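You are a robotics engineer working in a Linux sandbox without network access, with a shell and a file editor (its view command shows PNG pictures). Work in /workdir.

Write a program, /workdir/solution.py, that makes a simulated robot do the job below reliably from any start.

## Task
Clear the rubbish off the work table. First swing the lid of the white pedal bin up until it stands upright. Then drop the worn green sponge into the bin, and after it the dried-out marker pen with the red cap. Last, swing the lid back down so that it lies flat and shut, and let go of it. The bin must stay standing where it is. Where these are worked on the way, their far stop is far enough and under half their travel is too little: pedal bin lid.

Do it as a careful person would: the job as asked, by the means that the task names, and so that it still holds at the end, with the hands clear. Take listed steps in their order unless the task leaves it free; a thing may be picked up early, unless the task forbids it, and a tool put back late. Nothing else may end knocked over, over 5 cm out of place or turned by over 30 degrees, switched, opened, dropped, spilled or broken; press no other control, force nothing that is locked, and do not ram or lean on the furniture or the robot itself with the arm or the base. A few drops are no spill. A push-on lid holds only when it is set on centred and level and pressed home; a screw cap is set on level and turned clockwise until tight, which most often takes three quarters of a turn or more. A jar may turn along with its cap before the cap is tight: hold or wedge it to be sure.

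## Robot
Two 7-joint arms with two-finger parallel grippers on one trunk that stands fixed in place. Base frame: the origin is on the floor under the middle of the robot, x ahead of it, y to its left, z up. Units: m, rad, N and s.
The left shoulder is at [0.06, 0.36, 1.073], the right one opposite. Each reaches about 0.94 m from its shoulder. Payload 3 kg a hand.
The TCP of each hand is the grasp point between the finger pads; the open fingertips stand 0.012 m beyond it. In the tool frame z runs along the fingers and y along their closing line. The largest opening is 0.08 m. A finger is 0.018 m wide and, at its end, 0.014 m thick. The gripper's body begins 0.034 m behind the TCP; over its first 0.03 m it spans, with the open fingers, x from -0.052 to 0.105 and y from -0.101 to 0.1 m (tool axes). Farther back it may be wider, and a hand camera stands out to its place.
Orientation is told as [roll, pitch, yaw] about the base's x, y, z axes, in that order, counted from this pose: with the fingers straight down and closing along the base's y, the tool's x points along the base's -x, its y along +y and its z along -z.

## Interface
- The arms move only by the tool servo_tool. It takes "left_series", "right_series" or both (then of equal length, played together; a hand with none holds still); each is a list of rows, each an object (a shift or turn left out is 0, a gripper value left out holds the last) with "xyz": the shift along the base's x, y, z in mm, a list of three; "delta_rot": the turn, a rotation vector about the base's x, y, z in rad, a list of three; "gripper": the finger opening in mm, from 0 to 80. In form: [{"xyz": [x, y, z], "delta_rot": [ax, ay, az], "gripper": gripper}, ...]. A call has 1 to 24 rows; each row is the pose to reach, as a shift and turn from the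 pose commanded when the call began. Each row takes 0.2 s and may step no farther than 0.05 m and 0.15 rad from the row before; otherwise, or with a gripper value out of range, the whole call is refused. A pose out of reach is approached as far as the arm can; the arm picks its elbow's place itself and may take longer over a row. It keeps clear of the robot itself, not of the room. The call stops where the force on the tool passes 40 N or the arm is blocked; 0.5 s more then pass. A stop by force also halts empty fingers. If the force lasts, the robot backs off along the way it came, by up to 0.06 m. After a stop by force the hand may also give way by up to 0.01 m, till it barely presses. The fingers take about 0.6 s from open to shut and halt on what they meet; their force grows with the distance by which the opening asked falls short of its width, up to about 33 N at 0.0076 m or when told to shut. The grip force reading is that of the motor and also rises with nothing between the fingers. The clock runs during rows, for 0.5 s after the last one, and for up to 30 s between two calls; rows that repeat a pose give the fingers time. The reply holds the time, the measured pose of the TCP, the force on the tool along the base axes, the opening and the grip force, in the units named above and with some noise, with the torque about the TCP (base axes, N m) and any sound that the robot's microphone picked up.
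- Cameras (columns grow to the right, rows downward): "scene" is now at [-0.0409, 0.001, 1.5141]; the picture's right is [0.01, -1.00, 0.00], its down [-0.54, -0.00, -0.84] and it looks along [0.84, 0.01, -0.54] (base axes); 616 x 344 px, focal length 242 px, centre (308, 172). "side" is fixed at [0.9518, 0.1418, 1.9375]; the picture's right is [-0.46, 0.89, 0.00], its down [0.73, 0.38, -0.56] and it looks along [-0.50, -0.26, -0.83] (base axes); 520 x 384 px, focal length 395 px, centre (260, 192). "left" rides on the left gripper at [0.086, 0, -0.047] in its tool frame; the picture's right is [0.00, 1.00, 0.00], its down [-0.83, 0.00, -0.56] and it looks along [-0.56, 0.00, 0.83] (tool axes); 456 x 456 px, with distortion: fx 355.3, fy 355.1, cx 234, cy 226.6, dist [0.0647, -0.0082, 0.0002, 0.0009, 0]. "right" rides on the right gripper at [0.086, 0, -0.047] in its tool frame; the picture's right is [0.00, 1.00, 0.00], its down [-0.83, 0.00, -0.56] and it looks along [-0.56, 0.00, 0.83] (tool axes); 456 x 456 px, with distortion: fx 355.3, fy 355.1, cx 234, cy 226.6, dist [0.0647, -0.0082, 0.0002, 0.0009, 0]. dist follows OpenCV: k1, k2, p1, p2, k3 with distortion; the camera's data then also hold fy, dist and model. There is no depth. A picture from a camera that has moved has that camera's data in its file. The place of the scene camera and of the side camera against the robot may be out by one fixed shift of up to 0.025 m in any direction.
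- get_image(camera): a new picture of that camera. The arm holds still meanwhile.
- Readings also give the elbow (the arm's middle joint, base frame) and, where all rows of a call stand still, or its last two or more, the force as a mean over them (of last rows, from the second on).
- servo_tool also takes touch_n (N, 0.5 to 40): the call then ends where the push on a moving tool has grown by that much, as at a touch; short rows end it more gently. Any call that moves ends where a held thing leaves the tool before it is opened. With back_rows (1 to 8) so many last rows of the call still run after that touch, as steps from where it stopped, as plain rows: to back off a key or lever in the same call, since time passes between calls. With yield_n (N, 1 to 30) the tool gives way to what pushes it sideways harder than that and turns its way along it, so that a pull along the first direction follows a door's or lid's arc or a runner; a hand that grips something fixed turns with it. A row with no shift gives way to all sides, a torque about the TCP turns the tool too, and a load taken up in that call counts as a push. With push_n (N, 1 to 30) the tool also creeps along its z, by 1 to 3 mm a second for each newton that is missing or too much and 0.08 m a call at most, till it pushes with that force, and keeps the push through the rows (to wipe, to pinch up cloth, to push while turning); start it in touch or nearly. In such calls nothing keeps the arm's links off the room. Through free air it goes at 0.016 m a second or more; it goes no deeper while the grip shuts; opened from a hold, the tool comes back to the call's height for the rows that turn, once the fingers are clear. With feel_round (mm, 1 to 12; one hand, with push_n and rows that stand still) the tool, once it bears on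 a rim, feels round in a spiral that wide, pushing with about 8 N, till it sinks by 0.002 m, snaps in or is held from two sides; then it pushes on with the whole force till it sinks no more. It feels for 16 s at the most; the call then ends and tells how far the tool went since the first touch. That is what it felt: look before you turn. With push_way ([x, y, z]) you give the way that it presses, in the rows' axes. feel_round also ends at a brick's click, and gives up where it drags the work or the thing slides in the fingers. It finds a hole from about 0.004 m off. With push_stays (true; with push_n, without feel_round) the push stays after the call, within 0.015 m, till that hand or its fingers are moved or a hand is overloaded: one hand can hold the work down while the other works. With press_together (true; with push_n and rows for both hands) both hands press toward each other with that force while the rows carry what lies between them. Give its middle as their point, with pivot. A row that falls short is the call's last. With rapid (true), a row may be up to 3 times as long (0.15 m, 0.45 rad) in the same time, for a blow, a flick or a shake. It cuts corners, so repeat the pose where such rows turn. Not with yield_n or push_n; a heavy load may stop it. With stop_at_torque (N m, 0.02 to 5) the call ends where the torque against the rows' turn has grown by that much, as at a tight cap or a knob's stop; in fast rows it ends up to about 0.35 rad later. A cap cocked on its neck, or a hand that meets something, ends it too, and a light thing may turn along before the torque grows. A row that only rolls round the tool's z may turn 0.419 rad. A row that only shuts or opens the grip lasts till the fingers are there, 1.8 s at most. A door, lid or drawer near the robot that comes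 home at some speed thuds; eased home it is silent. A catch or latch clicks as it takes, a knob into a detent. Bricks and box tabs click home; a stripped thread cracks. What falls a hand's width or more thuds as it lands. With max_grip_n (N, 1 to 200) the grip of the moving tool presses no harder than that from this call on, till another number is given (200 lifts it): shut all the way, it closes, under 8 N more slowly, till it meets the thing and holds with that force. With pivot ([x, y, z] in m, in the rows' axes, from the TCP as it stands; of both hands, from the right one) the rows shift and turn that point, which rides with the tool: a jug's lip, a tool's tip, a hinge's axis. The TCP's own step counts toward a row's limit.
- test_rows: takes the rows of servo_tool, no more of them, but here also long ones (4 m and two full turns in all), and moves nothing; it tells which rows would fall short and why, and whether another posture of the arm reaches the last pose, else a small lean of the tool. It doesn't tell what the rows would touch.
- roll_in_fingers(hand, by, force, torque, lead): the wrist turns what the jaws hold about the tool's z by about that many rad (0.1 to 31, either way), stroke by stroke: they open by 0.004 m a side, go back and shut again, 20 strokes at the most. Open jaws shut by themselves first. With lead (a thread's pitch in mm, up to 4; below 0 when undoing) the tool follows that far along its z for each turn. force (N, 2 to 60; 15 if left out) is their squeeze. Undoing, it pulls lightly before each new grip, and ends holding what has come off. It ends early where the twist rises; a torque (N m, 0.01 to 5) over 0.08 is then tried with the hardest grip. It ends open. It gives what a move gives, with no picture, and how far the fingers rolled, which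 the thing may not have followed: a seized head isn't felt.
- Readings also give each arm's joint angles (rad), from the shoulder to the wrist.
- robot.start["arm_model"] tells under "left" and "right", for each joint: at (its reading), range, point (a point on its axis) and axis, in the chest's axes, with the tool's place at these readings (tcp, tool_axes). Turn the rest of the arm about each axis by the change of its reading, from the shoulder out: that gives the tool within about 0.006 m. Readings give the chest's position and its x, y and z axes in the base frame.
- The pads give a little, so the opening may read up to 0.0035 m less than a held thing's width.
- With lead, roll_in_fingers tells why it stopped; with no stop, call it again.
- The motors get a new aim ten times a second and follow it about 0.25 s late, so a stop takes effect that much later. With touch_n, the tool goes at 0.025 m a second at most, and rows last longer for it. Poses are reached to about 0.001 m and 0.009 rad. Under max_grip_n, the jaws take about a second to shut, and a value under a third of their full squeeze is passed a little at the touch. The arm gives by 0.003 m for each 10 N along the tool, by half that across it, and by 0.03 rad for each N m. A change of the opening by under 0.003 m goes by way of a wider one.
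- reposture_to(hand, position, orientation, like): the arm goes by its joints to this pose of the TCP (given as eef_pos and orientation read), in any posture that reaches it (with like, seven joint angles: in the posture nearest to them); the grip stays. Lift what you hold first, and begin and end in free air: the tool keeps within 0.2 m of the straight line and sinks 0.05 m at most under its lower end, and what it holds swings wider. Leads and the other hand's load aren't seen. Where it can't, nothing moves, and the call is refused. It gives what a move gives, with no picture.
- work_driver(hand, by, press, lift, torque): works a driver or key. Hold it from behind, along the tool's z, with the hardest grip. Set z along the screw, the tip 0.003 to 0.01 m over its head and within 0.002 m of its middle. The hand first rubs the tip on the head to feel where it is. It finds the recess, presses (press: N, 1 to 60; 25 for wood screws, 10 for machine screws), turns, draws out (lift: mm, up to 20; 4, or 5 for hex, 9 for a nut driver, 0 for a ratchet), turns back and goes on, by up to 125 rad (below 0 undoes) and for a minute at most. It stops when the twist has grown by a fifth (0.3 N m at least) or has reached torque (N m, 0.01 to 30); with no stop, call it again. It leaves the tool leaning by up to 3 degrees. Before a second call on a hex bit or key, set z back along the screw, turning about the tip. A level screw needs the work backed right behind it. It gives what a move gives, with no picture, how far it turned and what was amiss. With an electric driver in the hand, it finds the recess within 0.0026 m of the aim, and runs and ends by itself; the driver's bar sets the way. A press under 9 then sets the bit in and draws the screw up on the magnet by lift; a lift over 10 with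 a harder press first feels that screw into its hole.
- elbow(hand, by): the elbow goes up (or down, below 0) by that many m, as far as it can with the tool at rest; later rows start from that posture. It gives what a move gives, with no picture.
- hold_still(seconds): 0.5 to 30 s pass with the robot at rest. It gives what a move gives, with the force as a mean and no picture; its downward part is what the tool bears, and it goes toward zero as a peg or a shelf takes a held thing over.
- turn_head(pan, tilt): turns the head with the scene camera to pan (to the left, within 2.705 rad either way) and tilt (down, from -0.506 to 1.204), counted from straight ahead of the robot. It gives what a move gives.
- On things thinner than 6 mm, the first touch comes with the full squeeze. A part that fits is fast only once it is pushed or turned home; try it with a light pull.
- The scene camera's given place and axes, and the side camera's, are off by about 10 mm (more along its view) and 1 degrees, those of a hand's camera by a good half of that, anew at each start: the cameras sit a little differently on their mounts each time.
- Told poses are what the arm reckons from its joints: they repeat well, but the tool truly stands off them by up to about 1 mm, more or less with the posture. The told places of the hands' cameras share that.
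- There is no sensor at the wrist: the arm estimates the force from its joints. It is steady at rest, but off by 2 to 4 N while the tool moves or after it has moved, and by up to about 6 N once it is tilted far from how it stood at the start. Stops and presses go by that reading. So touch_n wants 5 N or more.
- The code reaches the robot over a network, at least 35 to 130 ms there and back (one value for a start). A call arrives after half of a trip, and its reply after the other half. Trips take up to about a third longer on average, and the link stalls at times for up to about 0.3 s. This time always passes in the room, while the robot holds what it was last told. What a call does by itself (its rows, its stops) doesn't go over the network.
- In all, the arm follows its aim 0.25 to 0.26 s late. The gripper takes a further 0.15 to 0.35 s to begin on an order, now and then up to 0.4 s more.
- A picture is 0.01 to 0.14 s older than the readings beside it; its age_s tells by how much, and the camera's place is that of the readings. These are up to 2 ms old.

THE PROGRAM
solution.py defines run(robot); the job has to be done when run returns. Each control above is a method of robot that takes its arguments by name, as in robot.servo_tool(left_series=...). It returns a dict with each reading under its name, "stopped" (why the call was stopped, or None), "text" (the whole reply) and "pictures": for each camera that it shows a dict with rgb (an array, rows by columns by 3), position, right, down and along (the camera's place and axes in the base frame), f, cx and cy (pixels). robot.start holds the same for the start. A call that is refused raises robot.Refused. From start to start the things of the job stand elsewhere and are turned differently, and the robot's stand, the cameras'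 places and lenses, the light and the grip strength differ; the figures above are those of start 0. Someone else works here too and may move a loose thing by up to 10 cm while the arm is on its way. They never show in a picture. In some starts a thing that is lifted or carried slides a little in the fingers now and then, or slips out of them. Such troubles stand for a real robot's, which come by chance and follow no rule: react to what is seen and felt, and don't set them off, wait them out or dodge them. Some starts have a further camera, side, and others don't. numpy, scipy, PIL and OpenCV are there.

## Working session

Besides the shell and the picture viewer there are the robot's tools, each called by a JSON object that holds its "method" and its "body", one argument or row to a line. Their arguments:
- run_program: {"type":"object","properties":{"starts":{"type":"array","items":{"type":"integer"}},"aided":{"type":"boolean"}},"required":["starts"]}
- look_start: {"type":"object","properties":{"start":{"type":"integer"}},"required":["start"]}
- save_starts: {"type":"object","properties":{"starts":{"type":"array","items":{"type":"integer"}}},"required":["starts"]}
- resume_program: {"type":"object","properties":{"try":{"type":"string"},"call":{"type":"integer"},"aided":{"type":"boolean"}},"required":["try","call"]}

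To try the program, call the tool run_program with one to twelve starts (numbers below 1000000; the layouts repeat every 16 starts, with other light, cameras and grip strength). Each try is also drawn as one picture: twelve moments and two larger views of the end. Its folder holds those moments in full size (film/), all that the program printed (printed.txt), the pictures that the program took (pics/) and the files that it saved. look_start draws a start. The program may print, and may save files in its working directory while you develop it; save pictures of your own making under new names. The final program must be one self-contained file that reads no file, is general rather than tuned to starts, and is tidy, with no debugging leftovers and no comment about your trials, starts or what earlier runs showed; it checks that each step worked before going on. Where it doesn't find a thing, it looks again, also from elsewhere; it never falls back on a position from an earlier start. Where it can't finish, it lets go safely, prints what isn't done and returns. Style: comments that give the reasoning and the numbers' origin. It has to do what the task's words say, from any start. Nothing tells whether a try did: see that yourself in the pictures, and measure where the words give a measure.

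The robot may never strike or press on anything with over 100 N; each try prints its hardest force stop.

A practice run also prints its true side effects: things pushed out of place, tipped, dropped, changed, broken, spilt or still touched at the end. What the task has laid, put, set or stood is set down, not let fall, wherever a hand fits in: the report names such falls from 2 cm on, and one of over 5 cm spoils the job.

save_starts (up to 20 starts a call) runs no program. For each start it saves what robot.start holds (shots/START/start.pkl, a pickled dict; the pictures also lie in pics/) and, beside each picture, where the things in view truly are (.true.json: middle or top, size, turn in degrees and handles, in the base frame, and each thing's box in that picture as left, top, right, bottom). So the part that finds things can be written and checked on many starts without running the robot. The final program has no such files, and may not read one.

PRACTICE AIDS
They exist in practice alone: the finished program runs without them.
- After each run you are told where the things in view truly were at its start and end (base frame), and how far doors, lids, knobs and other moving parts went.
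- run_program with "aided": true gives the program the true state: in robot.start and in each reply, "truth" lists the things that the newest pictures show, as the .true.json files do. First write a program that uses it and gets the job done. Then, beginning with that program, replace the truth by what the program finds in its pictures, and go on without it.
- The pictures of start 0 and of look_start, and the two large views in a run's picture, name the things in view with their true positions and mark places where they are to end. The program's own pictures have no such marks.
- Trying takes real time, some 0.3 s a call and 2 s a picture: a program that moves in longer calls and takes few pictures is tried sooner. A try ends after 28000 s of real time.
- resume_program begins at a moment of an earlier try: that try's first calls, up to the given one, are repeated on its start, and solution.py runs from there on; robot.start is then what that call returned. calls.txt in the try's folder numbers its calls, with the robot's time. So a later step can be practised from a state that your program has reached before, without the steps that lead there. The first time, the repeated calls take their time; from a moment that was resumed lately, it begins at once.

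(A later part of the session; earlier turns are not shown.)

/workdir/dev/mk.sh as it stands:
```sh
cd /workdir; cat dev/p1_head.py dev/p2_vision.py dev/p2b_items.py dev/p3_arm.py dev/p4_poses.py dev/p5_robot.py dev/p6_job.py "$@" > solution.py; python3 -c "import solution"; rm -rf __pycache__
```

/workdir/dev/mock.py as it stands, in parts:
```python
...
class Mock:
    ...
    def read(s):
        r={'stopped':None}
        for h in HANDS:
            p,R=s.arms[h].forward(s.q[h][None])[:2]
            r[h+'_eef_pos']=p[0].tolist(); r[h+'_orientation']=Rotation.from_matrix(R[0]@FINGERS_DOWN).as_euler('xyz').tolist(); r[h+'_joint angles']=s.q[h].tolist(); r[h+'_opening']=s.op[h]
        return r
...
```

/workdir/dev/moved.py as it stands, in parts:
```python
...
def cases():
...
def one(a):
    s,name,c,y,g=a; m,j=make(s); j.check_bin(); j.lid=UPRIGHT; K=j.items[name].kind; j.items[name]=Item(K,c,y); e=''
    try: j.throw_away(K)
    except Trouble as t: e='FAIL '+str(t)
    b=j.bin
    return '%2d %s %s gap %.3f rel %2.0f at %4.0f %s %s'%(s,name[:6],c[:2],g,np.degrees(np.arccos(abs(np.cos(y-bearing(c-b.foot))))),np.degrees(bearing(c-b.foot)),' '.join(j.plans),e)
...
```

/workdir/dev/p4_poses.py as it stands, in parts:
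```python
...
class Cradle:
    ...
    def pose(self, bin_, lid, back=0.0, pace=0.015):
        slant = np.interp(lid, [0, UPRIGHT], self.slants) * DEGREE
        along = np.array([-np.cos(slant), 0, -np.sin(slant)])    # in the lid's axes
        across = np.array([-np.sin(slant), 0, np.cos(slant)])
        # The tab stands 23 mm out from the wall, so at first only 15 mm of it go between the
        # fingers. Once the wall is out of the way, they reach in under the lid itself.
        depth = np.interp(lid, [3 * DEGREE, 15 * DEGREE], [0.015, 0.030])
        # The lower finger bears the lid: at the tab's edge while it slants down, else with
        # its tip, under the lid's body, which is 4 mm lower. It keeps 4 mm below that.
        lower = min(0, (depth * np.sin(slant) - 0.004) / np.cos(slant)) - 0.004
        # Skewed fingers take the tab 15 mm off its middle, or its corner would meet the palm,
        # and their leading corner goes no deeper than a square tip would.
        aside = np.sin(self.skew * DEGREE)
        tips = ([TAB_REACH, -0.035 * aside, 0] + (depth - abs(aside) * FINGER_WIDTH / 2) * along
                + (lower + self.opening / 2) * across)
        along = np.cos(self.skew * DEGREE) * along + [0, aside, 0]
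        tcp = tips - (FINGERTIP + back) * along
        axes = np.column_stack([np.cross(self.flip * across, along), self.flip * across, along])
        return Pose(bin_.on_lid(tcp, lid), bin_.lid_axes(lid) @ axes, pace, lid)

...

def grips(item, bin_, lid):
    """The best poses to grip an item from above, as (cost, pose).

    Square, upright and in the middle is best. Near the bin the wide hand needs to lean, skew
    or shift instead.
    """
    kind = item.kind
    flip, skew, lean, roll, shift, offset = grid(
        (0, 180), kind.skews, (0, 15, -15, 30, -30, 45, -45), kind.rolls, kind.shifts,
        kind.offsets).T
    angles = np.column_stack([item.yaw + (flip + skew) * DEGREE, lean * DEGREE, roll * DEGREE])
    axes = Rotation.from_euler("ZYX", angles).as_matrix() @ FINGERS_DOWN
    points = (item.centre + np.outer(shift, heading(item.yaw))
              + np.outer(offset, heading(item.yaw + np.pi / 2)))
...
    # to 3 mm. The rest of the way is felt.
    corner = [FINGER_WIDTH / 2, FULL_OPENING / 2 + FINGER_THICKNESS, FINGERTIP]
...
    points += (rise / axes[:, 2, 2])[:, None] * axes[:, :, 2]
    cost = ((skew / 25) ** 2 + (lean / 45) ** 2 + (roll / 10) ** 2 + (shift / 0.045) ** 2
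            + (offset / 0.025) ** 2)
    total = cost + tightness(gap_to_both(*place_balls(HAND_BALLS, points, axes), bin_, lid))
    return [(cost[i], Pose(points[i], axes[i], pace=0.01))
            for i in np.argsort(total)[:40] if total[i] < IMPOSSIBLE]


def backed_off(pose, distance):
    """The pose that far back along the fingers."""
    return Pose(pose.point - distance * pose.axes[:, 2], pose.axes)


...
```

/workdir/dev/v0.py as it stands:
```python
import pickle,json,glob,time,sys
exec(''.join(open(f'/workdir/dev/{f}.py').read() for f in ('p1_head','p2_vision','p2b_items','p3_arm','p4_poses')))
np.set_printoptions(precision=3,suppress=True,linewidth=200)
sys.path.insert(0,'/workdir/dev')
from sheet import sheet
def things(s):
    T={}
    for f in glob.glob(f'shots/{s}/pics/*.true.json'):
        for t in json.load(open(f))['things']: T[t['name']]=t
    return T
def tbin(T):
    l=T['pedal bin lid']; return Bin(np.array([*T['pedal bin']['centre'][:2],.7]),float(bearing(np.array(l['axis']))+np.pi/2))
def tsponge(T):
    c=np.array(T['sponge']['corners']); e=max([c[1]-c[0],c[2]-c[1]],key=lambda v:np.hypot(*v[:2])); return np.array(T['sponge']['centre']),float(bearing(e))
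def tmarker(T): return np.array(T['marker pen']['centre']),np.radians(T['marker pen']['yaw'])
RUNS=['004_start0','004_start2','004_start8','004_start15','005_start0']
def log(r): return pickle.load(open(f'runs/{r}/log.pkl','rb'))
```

View /tmp/a.png

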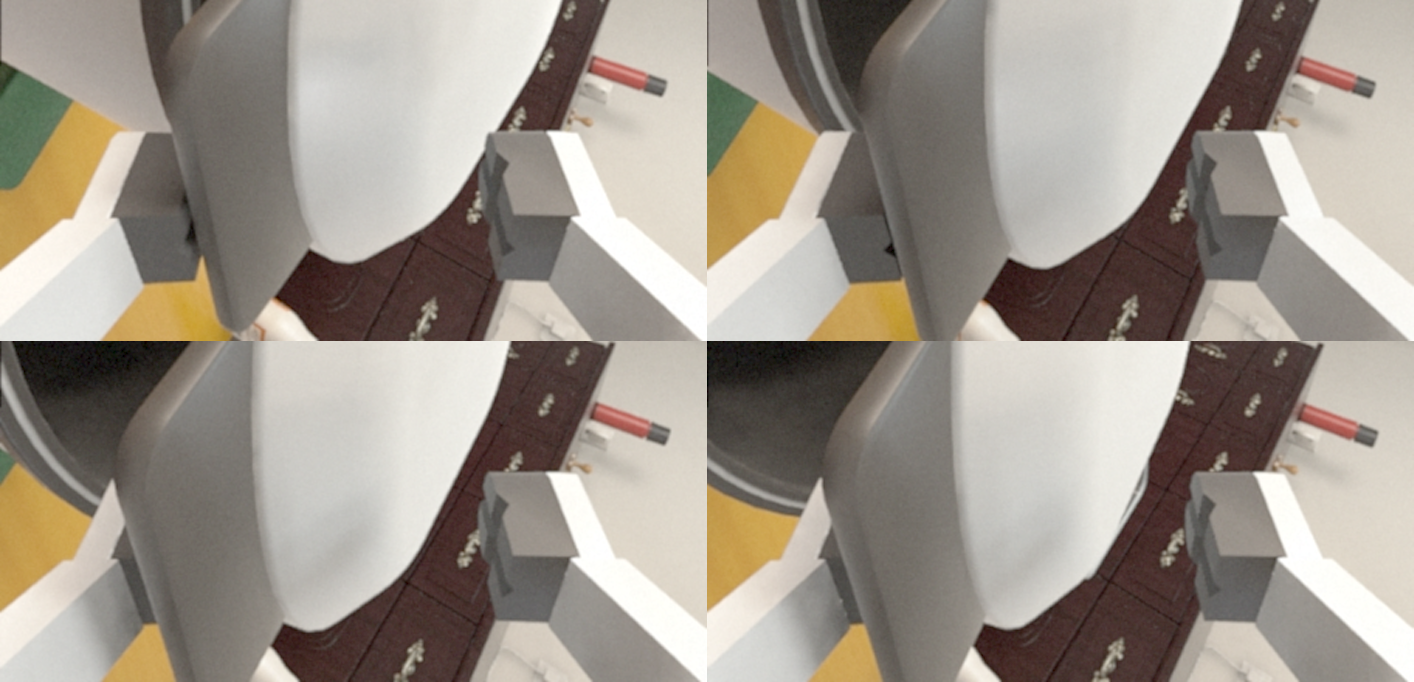

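```bash
cd /workdir && python3 - <<'E'
p='dev/p4_poses.py'; s=open(p).read()
old=s[s.index("        slant = np.interp(lid, [0, UPRIGHT]"):s.index("        # The lower finger bears the lid")]
new='''        # The tab stands 21 mm out from the wall, so at first only 15 mm of it go between the
        # fingers. Once the wall is out of the way, they slide in under the lid itself. They
        # slant by 16 degrees meanwhile: enough for the tip to pass under the lid's edge, and
        # little enough that the rubber pad does not wedge on the tab and push the bin.
        stages = np.array([0, 15 * DEGREE, 25 * DEGREE, UPRIGHT])
        depth = np.interp(lid, stages, [0.015, 0.015, 0.030, 0.030])
        slant = np.interp(lid, stages, [self.slants[0], 16, 16, self.slants[1]]) * DEGREE
        along = np.array([-np.cos(slant), 0, -np.sin(slant)])    # in the lid's axes
        across = np.array([-np.sin(slant), 0, np.cos(slant)])
'''
s=s.replace(old,new); open(p,'w').write(s)
E
sed -n 1,50p dev/p4_poses.py | sed -n 16,42p; OMP_NUM_THREADS=1 OPENBLAS_NUM_THREADS=1 python3 dev/mock.py | cut -c1-120
cat > /tmp/t9.py <<'E'
import sys; sys.path.insert(0,'dev')
import moved, mock
from moved import *
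C,n=cases(); F=[l.split()[:4] for l in open('/tmp/moved.txt') if 'FAIL' in l or max([float(x[4:]) for x in l.split() if x.startswith('re:')] or [0])>4.5]
src=open('dev/p4_poses.py').read(); f=src[src.index('def grips'):src.index('def backed_off')].replace('[:40]','[:160]'); exec(f,mock.__dict__)
for a in C:
    if any(int(f[0])==a[0] and abs(float(f[2][1:] or f[3])-a[2][0])<.0006 for f in F): t=time.time(); print(one(a),'%.0f'%(time.time()-t))
E
python3 /tmp/t9.py
```

```text
    def pose(self, bin_, lid, back=0.0, pace=0.015):
        # The tab stands 21 mm out from the wall, so at first only 15 mm of it go between the
        # fingers. Once the wall is out of the way, they slide in under the lid itself. They
        # slant by 16 degrees meanwhile: enough for the tip to pass under the lid's edge, and
        # little enough that the rubber pad does not wedge on the tab and push the bin.
        stages = np.array([0, 15 * DEGREE, 25 * DEGREE, UPRIGHT])
        depth = np.interp(lid, stages, [0.015, 0.015, 0.030, 0.030])
        slant = np.interp(lid, stages, [self.slants[0], 16, 16, self.slants[1]]) * DEGREE
        along = np.array([-np.cos(slant), 0, -np.sin(slant)])    # in the lid's axes
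        across = np.array([-np.sin(slant), 0, np.cos(slant)])
        # The lower finger bears the lid: at the tab's edge while it slants down, else with
        # its tip, under the lid's body, which is 4 mm lower. It keeps 4 mm below that.
        lower = min(0, (depth * np.sin(slant) - 0.004) / np.cos(slant)) - 0.004
        # Skewed fingers take the tab 15 mm off its middle, or its corner would meet the palm,
        # and their leading corner goes no deeper than a square tip would.
        aside = np.sin(self.skew * DEGREE)
        tips = ([TAB_REACH, -0.035 * aside, 0] + (depth - abs(aside) * FINGER_WIDTH / 2) * along
                + (lower + self.opening / 2) * across)
        along = np.cos(self.skew * DEGREE) * along + [0, aside, 0]
        tcp = tips - (FINGERTIP + back) * along
        axes = np.column_stack([np.cross(self.flip * across, along), self.flip * across, along])
        return Pose(bin_.on_lid(tcp, lid), bin_.lid_axes(lid) @ axes, pace, lid)

    def swing(self, bin_, first, last):
        """Poses: before the tab, at it, along the arc, at the arc's end, and back from it."""
        # Chords of 5 degrees stay within 0.3 mm of the arc. The last one is taken at 5 mm a
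 0 sw:l0.9 re:r0.4 ca:r0.7/1.16 re:l0.6 ca:l0.5/1.17 sw:l1.0 | flips 1 q3 2.6 t147 cpu6 
 1 sw:r1.0 re:r0.5 ca:r0.7/1.16 re:l0.4 ca:l0.4/1.16 sw:l1.0 | flips 0 q3 1.3 t146 cpu6 
 2 sw:r0.9 re:r1.4 ca:r2.4/1.37 re:l0.4 ca:l0.5/1.16 sw:l1.0 | flips 1 q3 2.6 t152 cpu8 
 3 sw:l0.9 re:r0.4 ca:r0.6/1.16 re:l0.3 ca:l0.5/1.16 sw:r1.0 | flips 1 q3 2.6 t152 cpu5 
 4 sw:l1.0 re:r0.7 ca:r0.8/1.16 re:l0.5 ca:l0.5/1.16 sw:l1.2 | flips 1 q3 2.6 t152 cpu8 
 5 sw:l0.9 re:r0.4 ca:r0.6/1.16 re:l1.7 ca:l0.5/1.17 sw:r1.0 | flips 1 q3 2.6 t144 cpu7 
 6 sw:r1.0 re:r1.3 ca:r1.9/1.21 re:l0.4 ca:l1.0/1.22 sw:r1.0 | flips 0 q3 1.3 t153 cpu10 
 7 sw:r1.5 re:r0.4 ca:r0.6/1.16 re:l0.5 ca:l0.5/1.16 sw:r1.5 | flips 0 q3 1.1 t153 cpu8 
 8 sw:l1.0 re:r0.5 ca:r2.1/1.41 re:l1.0 ca:l1.5/1.17 sw:l1.1 | flips 0 q3 0.9 t154 cpu11 
 9 sw:l1.0 re:r0.4 ca:r0.7/1.16 re:l0.6 ca:l1.0/1.16 sw:r1.0 | flips 0 q3 1.3 t146 cpu6 
10 sw:r1.1 re:r2.8 ca:r1.7/1.19 re:l1.2 ca:l0.9/1.16 sw:l1.1 | flips 0 q3 1.2 t150 cpu7 
11 sw:r1.0 re:r0.4 ca:r0.7/1.16 re:l1.4 ca:l0.9/1.16 sw:r1.0 | flips 0 q3 1.3 t150 cpu6 
12 sw:r1.1 the right hand fell short of its goal | flips 0 q3 1.5 t38 cpu1 
13 sw:l1.0 the left hand fell short of its goal | flips 0 q3 2.2 t38 cpu2 
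14 sw:l1.1 re:r0.7 ca:r0.9/1.16 re:l0.6 ca:l0.6/1.17 sw:l0.9 | flips 0 q3 1.4 t148 cpu5 
15 sw:r0.7 re:r0.4 ca:r0.7/1.16 re:l0.4 ca:l2.4/1.44 go:l1.6 sw:r0.8 | flips 1 q3 2.6 t148 cpu10 
 2 sponge [ 0.707 -0.108] gap 0.014 rel 46 at  -56 re:r4.1 ca:r2.9/1.37  5
 2 sponge [ 0.599 -0.13 ] gap 0.024 rel 85 at  -90 re:r5.0 ca:r2.1/1.22  3
 5 marker [0.711 0.08 ] gap 0.037 rel 90 at   50 re:l4.8 ca:l2.9/1.23  4
 5 marker [0.702 0.071] gap 0.024 rel 89 at   50 re:l5.7 ca:l2.5/1.22  4
 5 marker [0.686 0.075] gap 0.017 rel 84 at   55 re:l5.9 ca:l2.2/1.26  4
 6 marker [0.787 0.126] gap 0.043 rel 39 at   52 re:l101.4 FAIL there is no safe route 5
 6 marker [0.794 0.134] gap 0.058 rel 44 at   52 re:l101.3 FAIL there is no safe route 5
10 sponge [ 0.717 -0.196] gap 0.049 rel 81 at  -71 re:r103.1 FAIL there is no safe route 3
10 sponge [ 0.736 -0.151] gap 0.018 rel 85 at  -60  FAIL the sponge lies too close to the bin 0
13 marker [0.532 0.056] gap 0.021 rel 81 at   97 re:r5.1 ca:r1.1/1.19  3
```

```bash
cd /workdir && ls dev && cat dev/mk.sh && wc -l dev/p*.py && cat dev/p1_head.py
```

```text
base.py
cam.py
cmp.py
dbg.py
e1.py
e2.py
e3.py
kin.py
mk.sh
mock.py
moved.py
p1_head.py
p2_vision.py
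p2b_items.py
p3_arm.py
p4_poses.py
p5_robot.py
p6_job.py
pk.py
rd.py
rec.py
replay.py
s1.py
s2.py
s3.py
s4.py
s5.py
s6.py
sheet.py
v0.py
v1.py
v2.py
v3.py
v4.py
v5.py
v6.py
v7.py
v8.py
v9.py
cd /workdir; cat dev/p1_head.py dev/p2_vision.py dev/p2b_items.py dev/p3_arm.py dev/p4_poses.py dev/p5_robot.py dev/p6_job.py "$@" > solution.py; python3 -c "import solution"; rm -rf __pycache__
  129 dev/p1_head.py
  183 dev/p2_vision.py
  126 dev/p2b_items.py
  220 dev/p3_arm.py
  150 dev/p4_poses.py
   71 dev/p5_robot.py
  323 dev/p6_job.py
   15 dev/pk.py
 1217 total
"""Open the pedal bin, drop in the sponge and then the marker pen, and shut the bin again.

The bin is found by its two black rings. Fitting them in several views also measures the
table's height and how each camera sits on its mount. The lid is not squeezed: its tab lies
loosely between the open fingers, so a small error in the hinge's place cannot drag the bin.
Every move is first rehearsed on a model of the arm, because the robot does not keep its
links off the room by itself.

Lengths are in m and angles in rad, unless a name or a comment says otherwise.
"""
from contextlib import suppress
from dataclasses import dataclass, replace
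from typing import Callable

import cv2
import numpy as np
from numpy.lib.stride_tricks import sliding_window_view
from scipy.ndimage import gaussian_filter1d, map_coordinates
from scipy.optimize import least_squares
from scipy.spatial.transform import Rotation

HANDS = ("left", "right")
UP = np.array([0.0, 0.0, 1.0])
FINGERS_DOWN = np.diag([-1.0, 1.0, -1.0])   # the tool's axes at orientation [0, 0, 0]
DEGREE = np.pi / 180

# The bin's shape, measured in close pictures of it. Its place is never assumed.
BIN_RADIUS = 0.125      # over all
BIN_HEIGHT = 0.345
WALL_RADIUS = 0.123
BAND_BOTTOM = 0.3365    # lower edge of the black band under the rim, above the table
FOOT_RING_TOP = 0.026   # upper edge of the black ring round the foot
PEDAL_HEIGHT = 0.039
HINGE_HEIGHT = 0.349    # the hinge lies on the rim, opposite the tab
TAB_REACH = 0.144       # from the lid's middle to the tab's front edge
UPRIGHT = 94 * DEGREE   # the lid's far stop; its own weight holds it there

# From the robot's data sheet.
FULL_OPENING = 0.08
FINGERTIP = 0.012       # how far the tips stand beyond the TCP
FINGER_WIDTH = 0.018
FINGER_THICKNESS = 0.014
CAMERA_IN_TOOL = np.array([0.086, 0.0, -0.047])
MAX_ROWS = 24


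class Trouble(Exception):
    """A step did not work as planned."""


# ---------------------------------------------------------------------------- geometry

def unit(vector):
    return np.asarray(vector, float) / np.linalg.norm(vector)


def turn(rotation_vector):
    """Rotation matrix (or matrices) of a rotation vector (or vectors)."""
    return Rotation.from_rotvec(rotation_vector).as_matrix()


def turn_between(axes_from, axes_to):
    """Rotation vector (or vectors), in the base frame, that takes one set of axes to another."""
    return Rotation.from_matrix(axes_to @ np.swapaxes(axes_from, -1, -2)).as_rotvec()


def heading(angle):
    """Level unit vector (or vectors) at this angle from the base's x."""
    return np.stack([np.cos(angle), np.sin(angle), np.zeros_like(angle)], -1)


def bearing(vector):
    return np.arctan2(vector[..., 1], vector[..., 0])


def ramp(value, none, full):
    """0 up to one limit, 1 from the other on, and straight in between."""
    return np.clip((value - none) / (full - none), 0, 1)


def grid(*ranges):
    """All combinations of the given values, one to a row."""
    return np.stack(np.meshgrid(*ranges, indexing="ij"), -1).reshape(-1, len(ranges))


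def cylinder_distance(points, centre, radius, low, high):
    """Signed distance to a cylinder that stands along z round the given (x, y)."""
    sideways = np.hypot(points[..., 0] - centre[0], points[..., 1] - centre[1]) - radius
    lengthwise = np.maximum(low - points[..., 2], points[..., 2] - high)
    outside = np.hypot(np.maximum(sideways, 0), np.maximum(lengthwise, 0))
    return outside + np.minimum(np.maximum(sideways, lengthwise), 0)


@dataclass
class Bin:
    foot: np.ndarray    # middle of its underside, so foot[2] is the table's height
    facing: float       # bearing of the tab and the pedal

    @property
    def mouth(self):
        return self.foot + BIN_HEIGHT * UP

    @property
    def hinge(self):
        return self.place([-BIN_RADIUS, 0, HINGE_HEIGHT])

    def place(self, points):
        """Base coordinates of points that are given from the foot, with x toward the pedal."""
        return self.foot + np.asarray(points) @ turn(self.facing * UP).T

    def lid_axes(self, lid):
        """Columns: from the hinge to the tab, along the hinge, out of the lid's top."""
        side = heading(self.facing + np.pi / 2)
        return turn(np.multiply.outer(-lid, side)) @ turn(self.facing * UP)

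    def on_lid(self, points, lid):
        """Base coordinates of points that are given from the lid's middle, in its axes."""
        return self.hinge + (np.asarray(points) + [BIN_RADIUS, 0, 0]) @ self.lid_axes(lid).T

    def distance(self, points, lid):
        """Distance of points to the nearest of body, pedal, lid and tab."""
        in_lid = (points - self.hinge) @ self.lid_axes(lid) - [BIN_RADIUS, 0, 0]
        pedal = self.foot + 0.14 * heading(self.facing)
        return np.min([
            cylinder_distance(points, self.foot, BIN_RADIUS, self.foot[2], self.mouth[2]),
            cylinder_distance(points, pedal, 0.05, self.foot[2], self.foot[2] + 0.045),
            cylinder_distance(in_lid, (0, 0), BIN_RADIUS, -0.004, 0.032),
            cylinder_distance(in_lid, (0.108, 0), 0.045, 0, 0.004)], axis=0)
```

```bash
cd /workdir && cat dev/p3_arm.py dev/p4_poses.py
```

```text
# ---------------------------------------------------------------------------- arm model

IMPOSSIBLE = 100    # the cost from which a route must not be taken


@dataclass
class Pose:
    """A place on a route, and how the stretch that leads to it is travelled."""
    point: np.ndarray
    axes: np.ndarray
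    pace: float = 0.035     # m a row; the robot allows 0.05
    lid: float = None       # the lid's angle, where the fingers have it or are about to


def ball_row(first, last, radius, count):
    return [(*point, radius) for point in np.linspace(first, last, count)]


# Balls (x, y, z, radius in the tool frame) that cover the hand, matched to pictures of it:
# a flat body, the plug and cable above it, a block on its back, the camera and the wrist.
HAND_BALLS = np.array(
    ball_row((0, -0.083, -0.054), (0, 0.083, -0.054), 0.023, 7)
    + ball_row((0, -0.081, -0.083), (0, 0.081, -0.083), 0.025, 7)
    + ball_row((0, -0.065, -0.120), (0, 0.065, -0.120), 0.030, 4)
    + ball_row((-0.036, 0, -0.055), (-0.036, 0, -0.075), 0.022, 2)
    + ball_row((0.050, 0, -0.088), (0.097, 0, -0.064), 0.026, 2)
    + ball_row((0, 0, -0.125), (0, 0, -0.230), 0.050, 4))
# The forearm's balls: back from the wrist, out to the side on which it bulges, radius.
FOREARM_BALLS = np.array([(0, 0, 0.056), (0, 0.045, 0.056), (0, 0.082, 0.050),
                          (0.06, 0.085, 0.042), (0.12, 0.075, 0.040), (0.18, 0.04, 0.055),
                          (0.24, 0, 0.062), (0.31, 0, 0.062), (0.38, 0, 0.110)])


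def finger_balls(opening):
    return [ball for side in (1, -1)
            for ball in ball_row((0, side * (opening / 2 + 0.007), 0.004),
                                 (0, side * (opening / 2 + 0.015), -0.024), 0.012, 3)]


def place_balls(balls, tcp, tool_axes):
    """Centres and radii of balls that ride on the tool, for many poses of it."""
    balls = np.asarray(balls)
    return tcp[:, None] + balls[:, :3] @ np.swapaxes(tool_axes, 1, 2), balls[:, 3]


class Arm:
    """Kinematics of one arm, for many sets of joint angles at a time."""

    def __init__(self, start, hand):
        model = start["arm_model"][hand]
        chest = np.array(start["chest position"])
        chest_axes = np.array(start["chest axes"])
        self.zero = np.array(model["at"])
        self.low, self.high = np.array(model["range"]).T
        self.joint_axes = np.array([unit(axis) for axis in model["axis"]]) @ chest_axes
        self.joint_points = chest + np.array(model["point"]) @ chest_axes
        self.tcp = chest + np.array(model["tcp"]) @ chest_axes
        self.tool_axes = Rotation.from_matrix((model["tool_axes"] @ chest_axes).T).as_matrix()
        self.shoulder = self.joint_points[1]
        self.side = np.sign(self.shoulder[1])   # the arms are mirror images

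    def forward(self, joints):
        """TCP, tool axes, and each joint's axis and point."""
        rotation = np.tile(np.eye(3), (len(joints), 1, 1))
        shift = np.zeros((len(joints), 3))
        axes, points = [], []
        for axis, point, angle in zip(self.joint_axes, self.joint_points, (joints - self.zero).T):
            axes.append(rotation @ axis)
            points.append(rotation @ point + shift)
            rotation = rotation @ turn(np.outer(angle, axis))
            shift = points[-1] - rotation @ point
        return (rotation @ self.tcp + shift, rotation @ self.tool_axes,
                np.stack(axes, 1), np.stack(points, 1))

    def step(self, joints, point, tool_axes):
        """Reach a nearby pose with the least joint motion, as the robot's servo does."""
        for _ in range(2):
            tcp, now, axes, points = self.forward(joints)
            miss = np.hstack([point - tcp, turn_between(now, tool_axes)])
            rates = np.concatenate([np.cross(axes, tcp[:, None] - points), axes], 2)
            gram = np.swapaxes(rates, 1, 2) @ rates + 1e-5 * np.eye(6)
            change = (rates @ np.linalg.solve(gram, miss[..., None]))[..., 0]
            joints = np.clip(joints + np.clip(change, -0.3, 0.3), self.low, self.high)
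        return joints

    def forearm(self, joints):
        """TCP, and the centres and radii of the balls that cover the forearm."""
        tcp, _, axes, points = self.forward(joints)
        wrist = points[:, 5]
        back = axes[:, 4] * np.sign(np.sum(axes[:, 4] * (points[:, 3] - wrist), 1))[:, None]
        forearm_axes = np.stack([back, -self.side * axes[:, 5]], 1)
        return tcp, wrist[:, None] + FOREARM_BALLS[:, :2] @ forearm_axes, FOREARM_BALLS[:, 2]


def gap_to_bin(centres, radii, bin_, lid):
    return (bin_.distance(centres, lid) - radii).min(-1)


def gap_to_both(centres, radii, bin_, lid):
    """Least gap to the bin or the table. The table's height is the surer, by some 10 mm."""
    to_table = (centres[..., 2] - radii).min(-1) - bin_.foot[2]
    return np.minimum(gap_to_bin(centres, radii, bin_, lid), to_table + 0.010)


def tightness(gap):
    """Cost of a gap: none from 45 mm on. Under 10 mm, the models' errors could close it."""
    return np.where(gap < 0.010, IMPOSSIBLE + 100 * (0.010 - gap),
                    3 * np.clip(1 - gap / 0.045, 0, 1) ** 2)


def rehearse(arm, joints, routes, bin_, lid, tip_balls):
    """Each route's effort, and its hardship by its least gaps and reserve of joint range.

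    All routes have the same number of poses. The tip balls cover the fingers and their load.
    They are only kept off the bin, since they have to come close to the table.
    """
    def margins(joints, point, axes, lid):
        tcp, *forearm = arm.forearm(joints)
        # The elbow counts as spent 0.4 rad before its stop: there the arm is stretched.
        free = np.minimum(joints - arm.low - [0, 0, 0, 0.4, 0, 0, 0], arm.high - joints).min(1)
        return np.array([
            gap_to_both(*forearm, bin_, lid),
            gap_to_both(*place_balls(HAND_BALLS, point, axes), bin_, lid),
            # The fingers are slim and their place is known well, so they may come 10 mm nearer.
            gap_to_bin(*place_balls(tip_balls, point, axes), bin_, lid) + 0.010,
            np.where(np.linalg.norm(tcp - point, axis=1) < 0.004, free, -1)])

    joints = np.tile(joints, (len(routes), 1))
    point, axes = arm.forward(joints)[:2]
    # An arm that is in a tight spot already may leave it, as long as it gets no tighter.
    grace = np.maximum([[0.012], [0.012], [0.012], [0.1]] - margins(joints, point, axes, lid), 0)
    least = np.full(grace.shape, np.inf)
    effort = np.zeros(len(routes))
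    for poses in zip(*routes):
        shift = np.array([pose.point for pose in poses]) - point
        spin = turn_between(axes, np.array([pose.axes for pose in poses]))
        distance, angle = np.linalg.norm(shift, axis=1), np.linalg.norm(spin, axis=1)
        effort += 0.5 * distance + 0.15 * angle
        at_lid = poses[0].lid is not None
        lid = poses[0].lid if at_lid else lid
        count = int(max(distance.max() / 0.03, angle.max() / 0.12)) + 1
        for _ in range(count):
            point, axes = point + shift / count, turn(spin / count) @ axes
            joints = arm.step(joints, point, axes)
            now = margins(joints, point, axes, lid) + grace
            if at_lid:  # there, the cradle has set the place of hand and fingers
                now[1:3] = np.inf
            least = np.minimum(least, now)
    strain = np.where(least[3] < 0.08, IMPOSSIBLE, 2 * np.clip(1 - least[3] / 0.4, 0, 1) ** 2)
    return effort, tightness(least[:3]).sum(0) + strain


def ways_between(start, end, bin_):
    """Ways from one pose to another, as (cost, two poses in between), the plainest first."""
    def via(pose, height, away=0.0, axes=None):
        point = pose.point + away * heading(bearing(pose.point - bin_.foot))
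        point[2] = max(point[2], height)
        return Pose(point, pose.axes if axes is None else axes)

    def plumb(pose):
        return turn(bearing(-pose.axes[:, 0]) * UP) @ FINGERS_DOWN

    def step_back(pose, height):    # only a pose beside the bin has to get away from it
        return 0.12 if pose.point[2] < height - 0.1 else 0.0

    spin = turn_between(start.axes, end.axes)
    thirds = [Pose(start.point + part * (end.point - start.point), turn(part * spin) @ start.axes)
              for part in (1 / 3, 2 / 3)]
    level = max(start.point[2], end.point[2])
    over_rim = max(level, bin_.mouth[2] + 0.12)
    over_lid = bin_.hinge[2] + BIN_RADIUS + TAB_REACH + 0.05
    # That high, the arm reaches the bin only with the fingers leaning away from the robot.
    leaning = turn([0, -0.45, 0])
    in_front = Pose(np.append(bin_.foot[:2] - [BIN_RADIUS + 0.13, 0], level), thirds[1].axes)
    return [
        (0.0, thirds),
        (0.1, [via(start, level), via(end, level)]),
        (0.2, [via(start, over_rim), via(end, over_rim)]),
        (0.3, [via(pose, over_rim, step_back(pose, over_rim)) for pose in (start, end)]),
        (0.3, [via(pose, over_rim, step_back(pose, over_rim), plumb(pose))
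               for pose in (start, end)]),
        (0.7, [via(pose, over_lid, 0.0, leaning @ plumb(pose)) for pose in (start, end)]),
        (0.7, [via(pose, over_lid, step_back(pose, over_rim), leaning @ plumb(pose))
               for pose in (start, end)]),
        # Last, because it leads over the floor.
        (2.0, [via(start, level, step_back(start, level)), in_front]),
        (2.0, [in_front, via(end, level, step_back(end, level))]),
    ]


def best_route(arm, joints, goals, bin_, lid, tip_balls):
    """The cheapest route to one of the goals, as (cost, route).

    Goals are (cost, poses). While even the best route is tight, its two poses in between are
    varied at random, upward only, since unmodelled things stand on the table.
    """
    here = Pose(*(value[0] for value in arm.forward(joints[None])[:2]))
    options = [(cost + way_cost, way + poses) for cost, poses in goals
               for way_cost, way in ways_between(here, poses[0], bin_)]
    random = np.random.default_rng(0)

    def varied(pose):
        shift = random.normal(0, 0.03, 3)
        shift[2] = abs(shift[2])
        return Pose(pose.point + shift, turn(random.normal(0, 0.25, 3)) @ pose.axes)

    for _ in range(4):
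        costs, routes = zip(*options)
        effort, hardship = rehearse(arm, joints, routes, bin_, lid, tip_balls)
        totals = effort + hardship + costs
        order = np.argsort(totals)
        best = totals[order[0]], routes[order[0]]
        if best[0] - effort[order[0]] < 0.8:
            break
        kept = [options[i] for i in order[:30]]
        options = kept + [(cost + 0.3, [varied(route[0]), varied(route[1])] + route[2:])
                          for cost, route in kept for _ in range(10)]
    return best


# ---------------------------------------------------------------------------- poses

@dataclass
class Cradle:
    """A way to keep the lid's tab loosely between the fingers.

    A hand that turned with the lid all the way would run out of joint range. So it slants
    against the lid: down onto it when shut, and up from under it when upright.
    """
    cost: float
    flip: int           # the side of the tab on which the camera is
    skew: float         # degrees by which the fingers come from one side
    slants: tuple       # degrees, with the lid shut and upright
    opening: float      # leaves the lid 9 mm of play at the steeper slant

    def pose(self, bin_, lid, back=0.0, pace=0.015):
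        # The tab stands 21 mm out from the wall, so at first only 15 mm of it go between the
        # fingers. Once the wall is out of the way, they slide in under the lid itself. They
        # slant by 16 degrees meanwhile: enough for the tip to pass under the lid's edge, and
        # little enough that the rubber pad does not wedge on the tab and push the bin.
        stages = np.array([0, 15 * DEGREE, 25 * DEGREE, UPRIGHT])
        depth = np.interp(lid, stages, [0.015, 0.015, 0.030, 0.030])
        slant = np.interp(lid, stages, [self.slants[0], 16, 16, self.slants[1]]) * DEGREE
        along = np.array([-np.cos(slant), 0, -np.sin(slant)])    # in the lid's axes
        across = np.array([-np.sin(slant), 0, np.cos(slant)])
        # The lower finger bears the lid: at the tab's edge while it slants down, else with
        # its tip, under the lid's body, which is 4 mm lower. It keeps 4 mm below that.
        lower = min(0, (depth * np.sin(slant) - 0.004) / np.cos(slant)) - 0.004
        # Skewed fingers take the tab 15 mm off its middle, or its corner would meet the palm,
        # and their leading corner goes no deeper than a square tip would.
        aside = np.sin(self.skew * DEGREE)
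        tips = ([TAB_REACH, -0.035 * aside, 0] + (depth - abs(aside) * FINGER_WIDTH / 2) * along
                + (lower + self.opening / 2) * across)
        along = np.cos(self.skew * DEGREE) * along + [0, aside, 0]
        tcp = tips - (FINGERTIP + back) * along
        axes = np.column_stack([np.cross(self.flip * across, along), self.flip * across, along])
        return Pose(bin_.on_lid(tcp, lid), bin_.lid_axes(lid) @ axes, pace, lid)

    def swing(self, bin_, first, last):
        """Poses: before the tab, at it, along the arc, at the arc's end, and back from it."""
        # Chords of 5 degrees stay within 0.3 mm of the arc. The last one is taken at 5 mm a
        # second, so that the lid comes home without a thud.
        return ([replace(self.pose(bin_, first, back=0.06, pace=0.035), lid=None),
                 self.pose(bin_, first, pace=0.01)]
                + [self.pose(bin_, lid) for lid in np.linspace(first, last, 20)[1:-1]]
                + [self.pose(bin_, last, pace=0.001), self.pose(bin_, last, 0.06, pace=0.01)])


CRADLES = [Cradle(cost + abs(skew) / 12, flip, skew, slants, opening)
           for flip in (1, -1) for skew in (0, 25, -25) for cost, slants, opening
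           in ((0.0, (25, -35), 0.038), (0.1, (30, -45), 0.048), (0.6, (35, -48), 0.051))]


@dataclass
class Kind:
    """A kind of rubbish, and the grips that hold it."""
    name: str
    find: Callable      # its middle and yaw in a view of the table
    colour: Callable    # a mask of the colour that tells it
    coloured: float     # the least area of that colour which counts as a sight of it
    size: tuple         # length, width, height as it lies
    held: tuple         # range of the opening while it is held
    force: float        # N
    skews: tuple        # degrees by which the closing line may be off square
    rolls: tuple        # degrees by which one finger may stand higher than the other
    shifts: tuple       # of the grip along the thing
    offsets: tuple      # of the open hand across it; the closing fingers take that up


@dataclass
class Item:
    kind: Kind
    centre: np.ndarray
    yaw: float          # bearing of its long side

    def lies_like(self, other):
        """The open fingers clear the sponge by 10 mm a side; these limits use up half of it."""
        return (np.linalg.norm(self.centre - other.centre) < 0.005
                and abs(np.sin(self.yaw - other.yaw)) < np.sin(4 * DEGREE))


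SPONGE = Kind("sponge", find_sponge, is_green, coloured=0.03 ** 2,
              size=(0.09, 0.06, 0.03), held=(0.008, 0.068), force=12,
              skews=(0, 12, -12), rolls=(0, 8, -8), shifts=(0, 0.02, -0.02), offsets=(0,))
MARKER = Kind("marker pen", find_marker, is_red, coloured=0.01 ** 2,
              size=(0.135, 0.018, 0.018), held=(0.009, 0.032), force=30,
              skews=(0, 15, -15, 30, -30), rolls=(0,), shifts=(0, 0.02, -0.02, 0.04, -0.04),
              offsets=(0, 0.016, -0.016))


def grips(item, bin_, lid):
    """The best poses to grip an item from above, as (cost, pose).

    Square, upright and in the middle is best. Near the bin the wide hand needs to lean, skew
    or shift instead.
    """
    kind = item.kind
    flip, skew, lean, roll, shift, offset = grid(
        (0, 180), kind.skews, (0, 15, -15, 30, -30, 45, -45), kind.rolls, kind.shifts,
        kind.offsets).T
    angles = np.column_stack([item.yaw + (flip + skew) * DEGREE, lean * DEGREE, roll * DEGREE])
    axes = Rotation.from_euler("ZYX", angles).as_matrix() @ FINGERS_DOWN
    points = (item.centre + np.outer(shift, heading(item.yaw))
              + np.outer(offset, heading(item.yaw + np.pi / 2)))
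    # The lowest corner of the open fingertips stays 5 mm over the table, whose height is known
    # to 3 mm. The rest of the way is felt.
    corner = [FINGER_WIDTH / 2, FULL_OPENING / 2 + FINGER_THICKNESS, FINGERTIP]
    rise = bin_.foot[2] + 0.005 + np.abs(axes[:, 2]) @ corner - points[:, 2]
    points += (rise / axes[:, 2, 2])[:, None] * axes[:, :, 2]
    cost = ((skew / 25) ** 2 + (lean / 45) ** 2 + (roll / 10) ** 2 + (shift / 0.045) ** 2
            + (offset / 0.025) ** 2)
    total = cost + tightness(gap_to_both(*place_balls(HAND_BALLS, points, axes), bin_, lid))
    return [(cost[i], Pose(points[i], axes[i], pace=0.01))
            for i in np.argsort(total)[:40] if total[i] < IMPOSSIBLE]


def backed_off(pose, distance):
    """The pose that far back along the fingers."""
    return Pose(pose.point - distance * pose.axes[:, 2], pose.axes)


def drops(bin_, centre_in_tool):
    """Poses that hold an item over the middle of the bin and then just above its rim."""
    options = []
    for yaw, lean in grid(np.arange(-150, 181, 30), (0, 20)) * DEGREE:
        axes = turn([0, -lean, 0]) @ turn(yaw * UP) @ FINGERS_DOWN
        low = Pose(bin_.mouth + 0.06 * UP - axes @ centre_in_tool, axes, pace=0.02)
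        options.append((lean, [Pose(low.point + 0.05 * UP, axes), low]))
    return options


def camera_at(position, yaw, tilt=0.0):
    """The pose that puts the hand's camera there, looking down and ahead along this yaw.

    With the fingers down the camera looks 34 degrees ahead; the tilt lowers its gaze.
    """
    axes = turn(yaw * UP) @ turn([0, tilt, 0]) @ FINGERS_DOWN
    return Pose(position - axes @ CAMERA_IN_TOOL, axes)


def lookout(bin_, yaw, distance):
    """A pose that looks at the bin along this yaw; from 0.27 m it just fills the picture."""
    return camera_at(bin_.mouth + 0.19 * UP - distance * heading(yaw), yaw)


def peeks(bin_):
    """Poses from which the hand's camera sees the whole of the bin's floor."""
    return [(0.0, [camera_at(bin_.mouth + 0.15 * UP - 0.05 * heading(yaw), yaw, 15 * DEGREE)])
            for yaw in np.arange(-150, 181, 30) * DEGREE]
```

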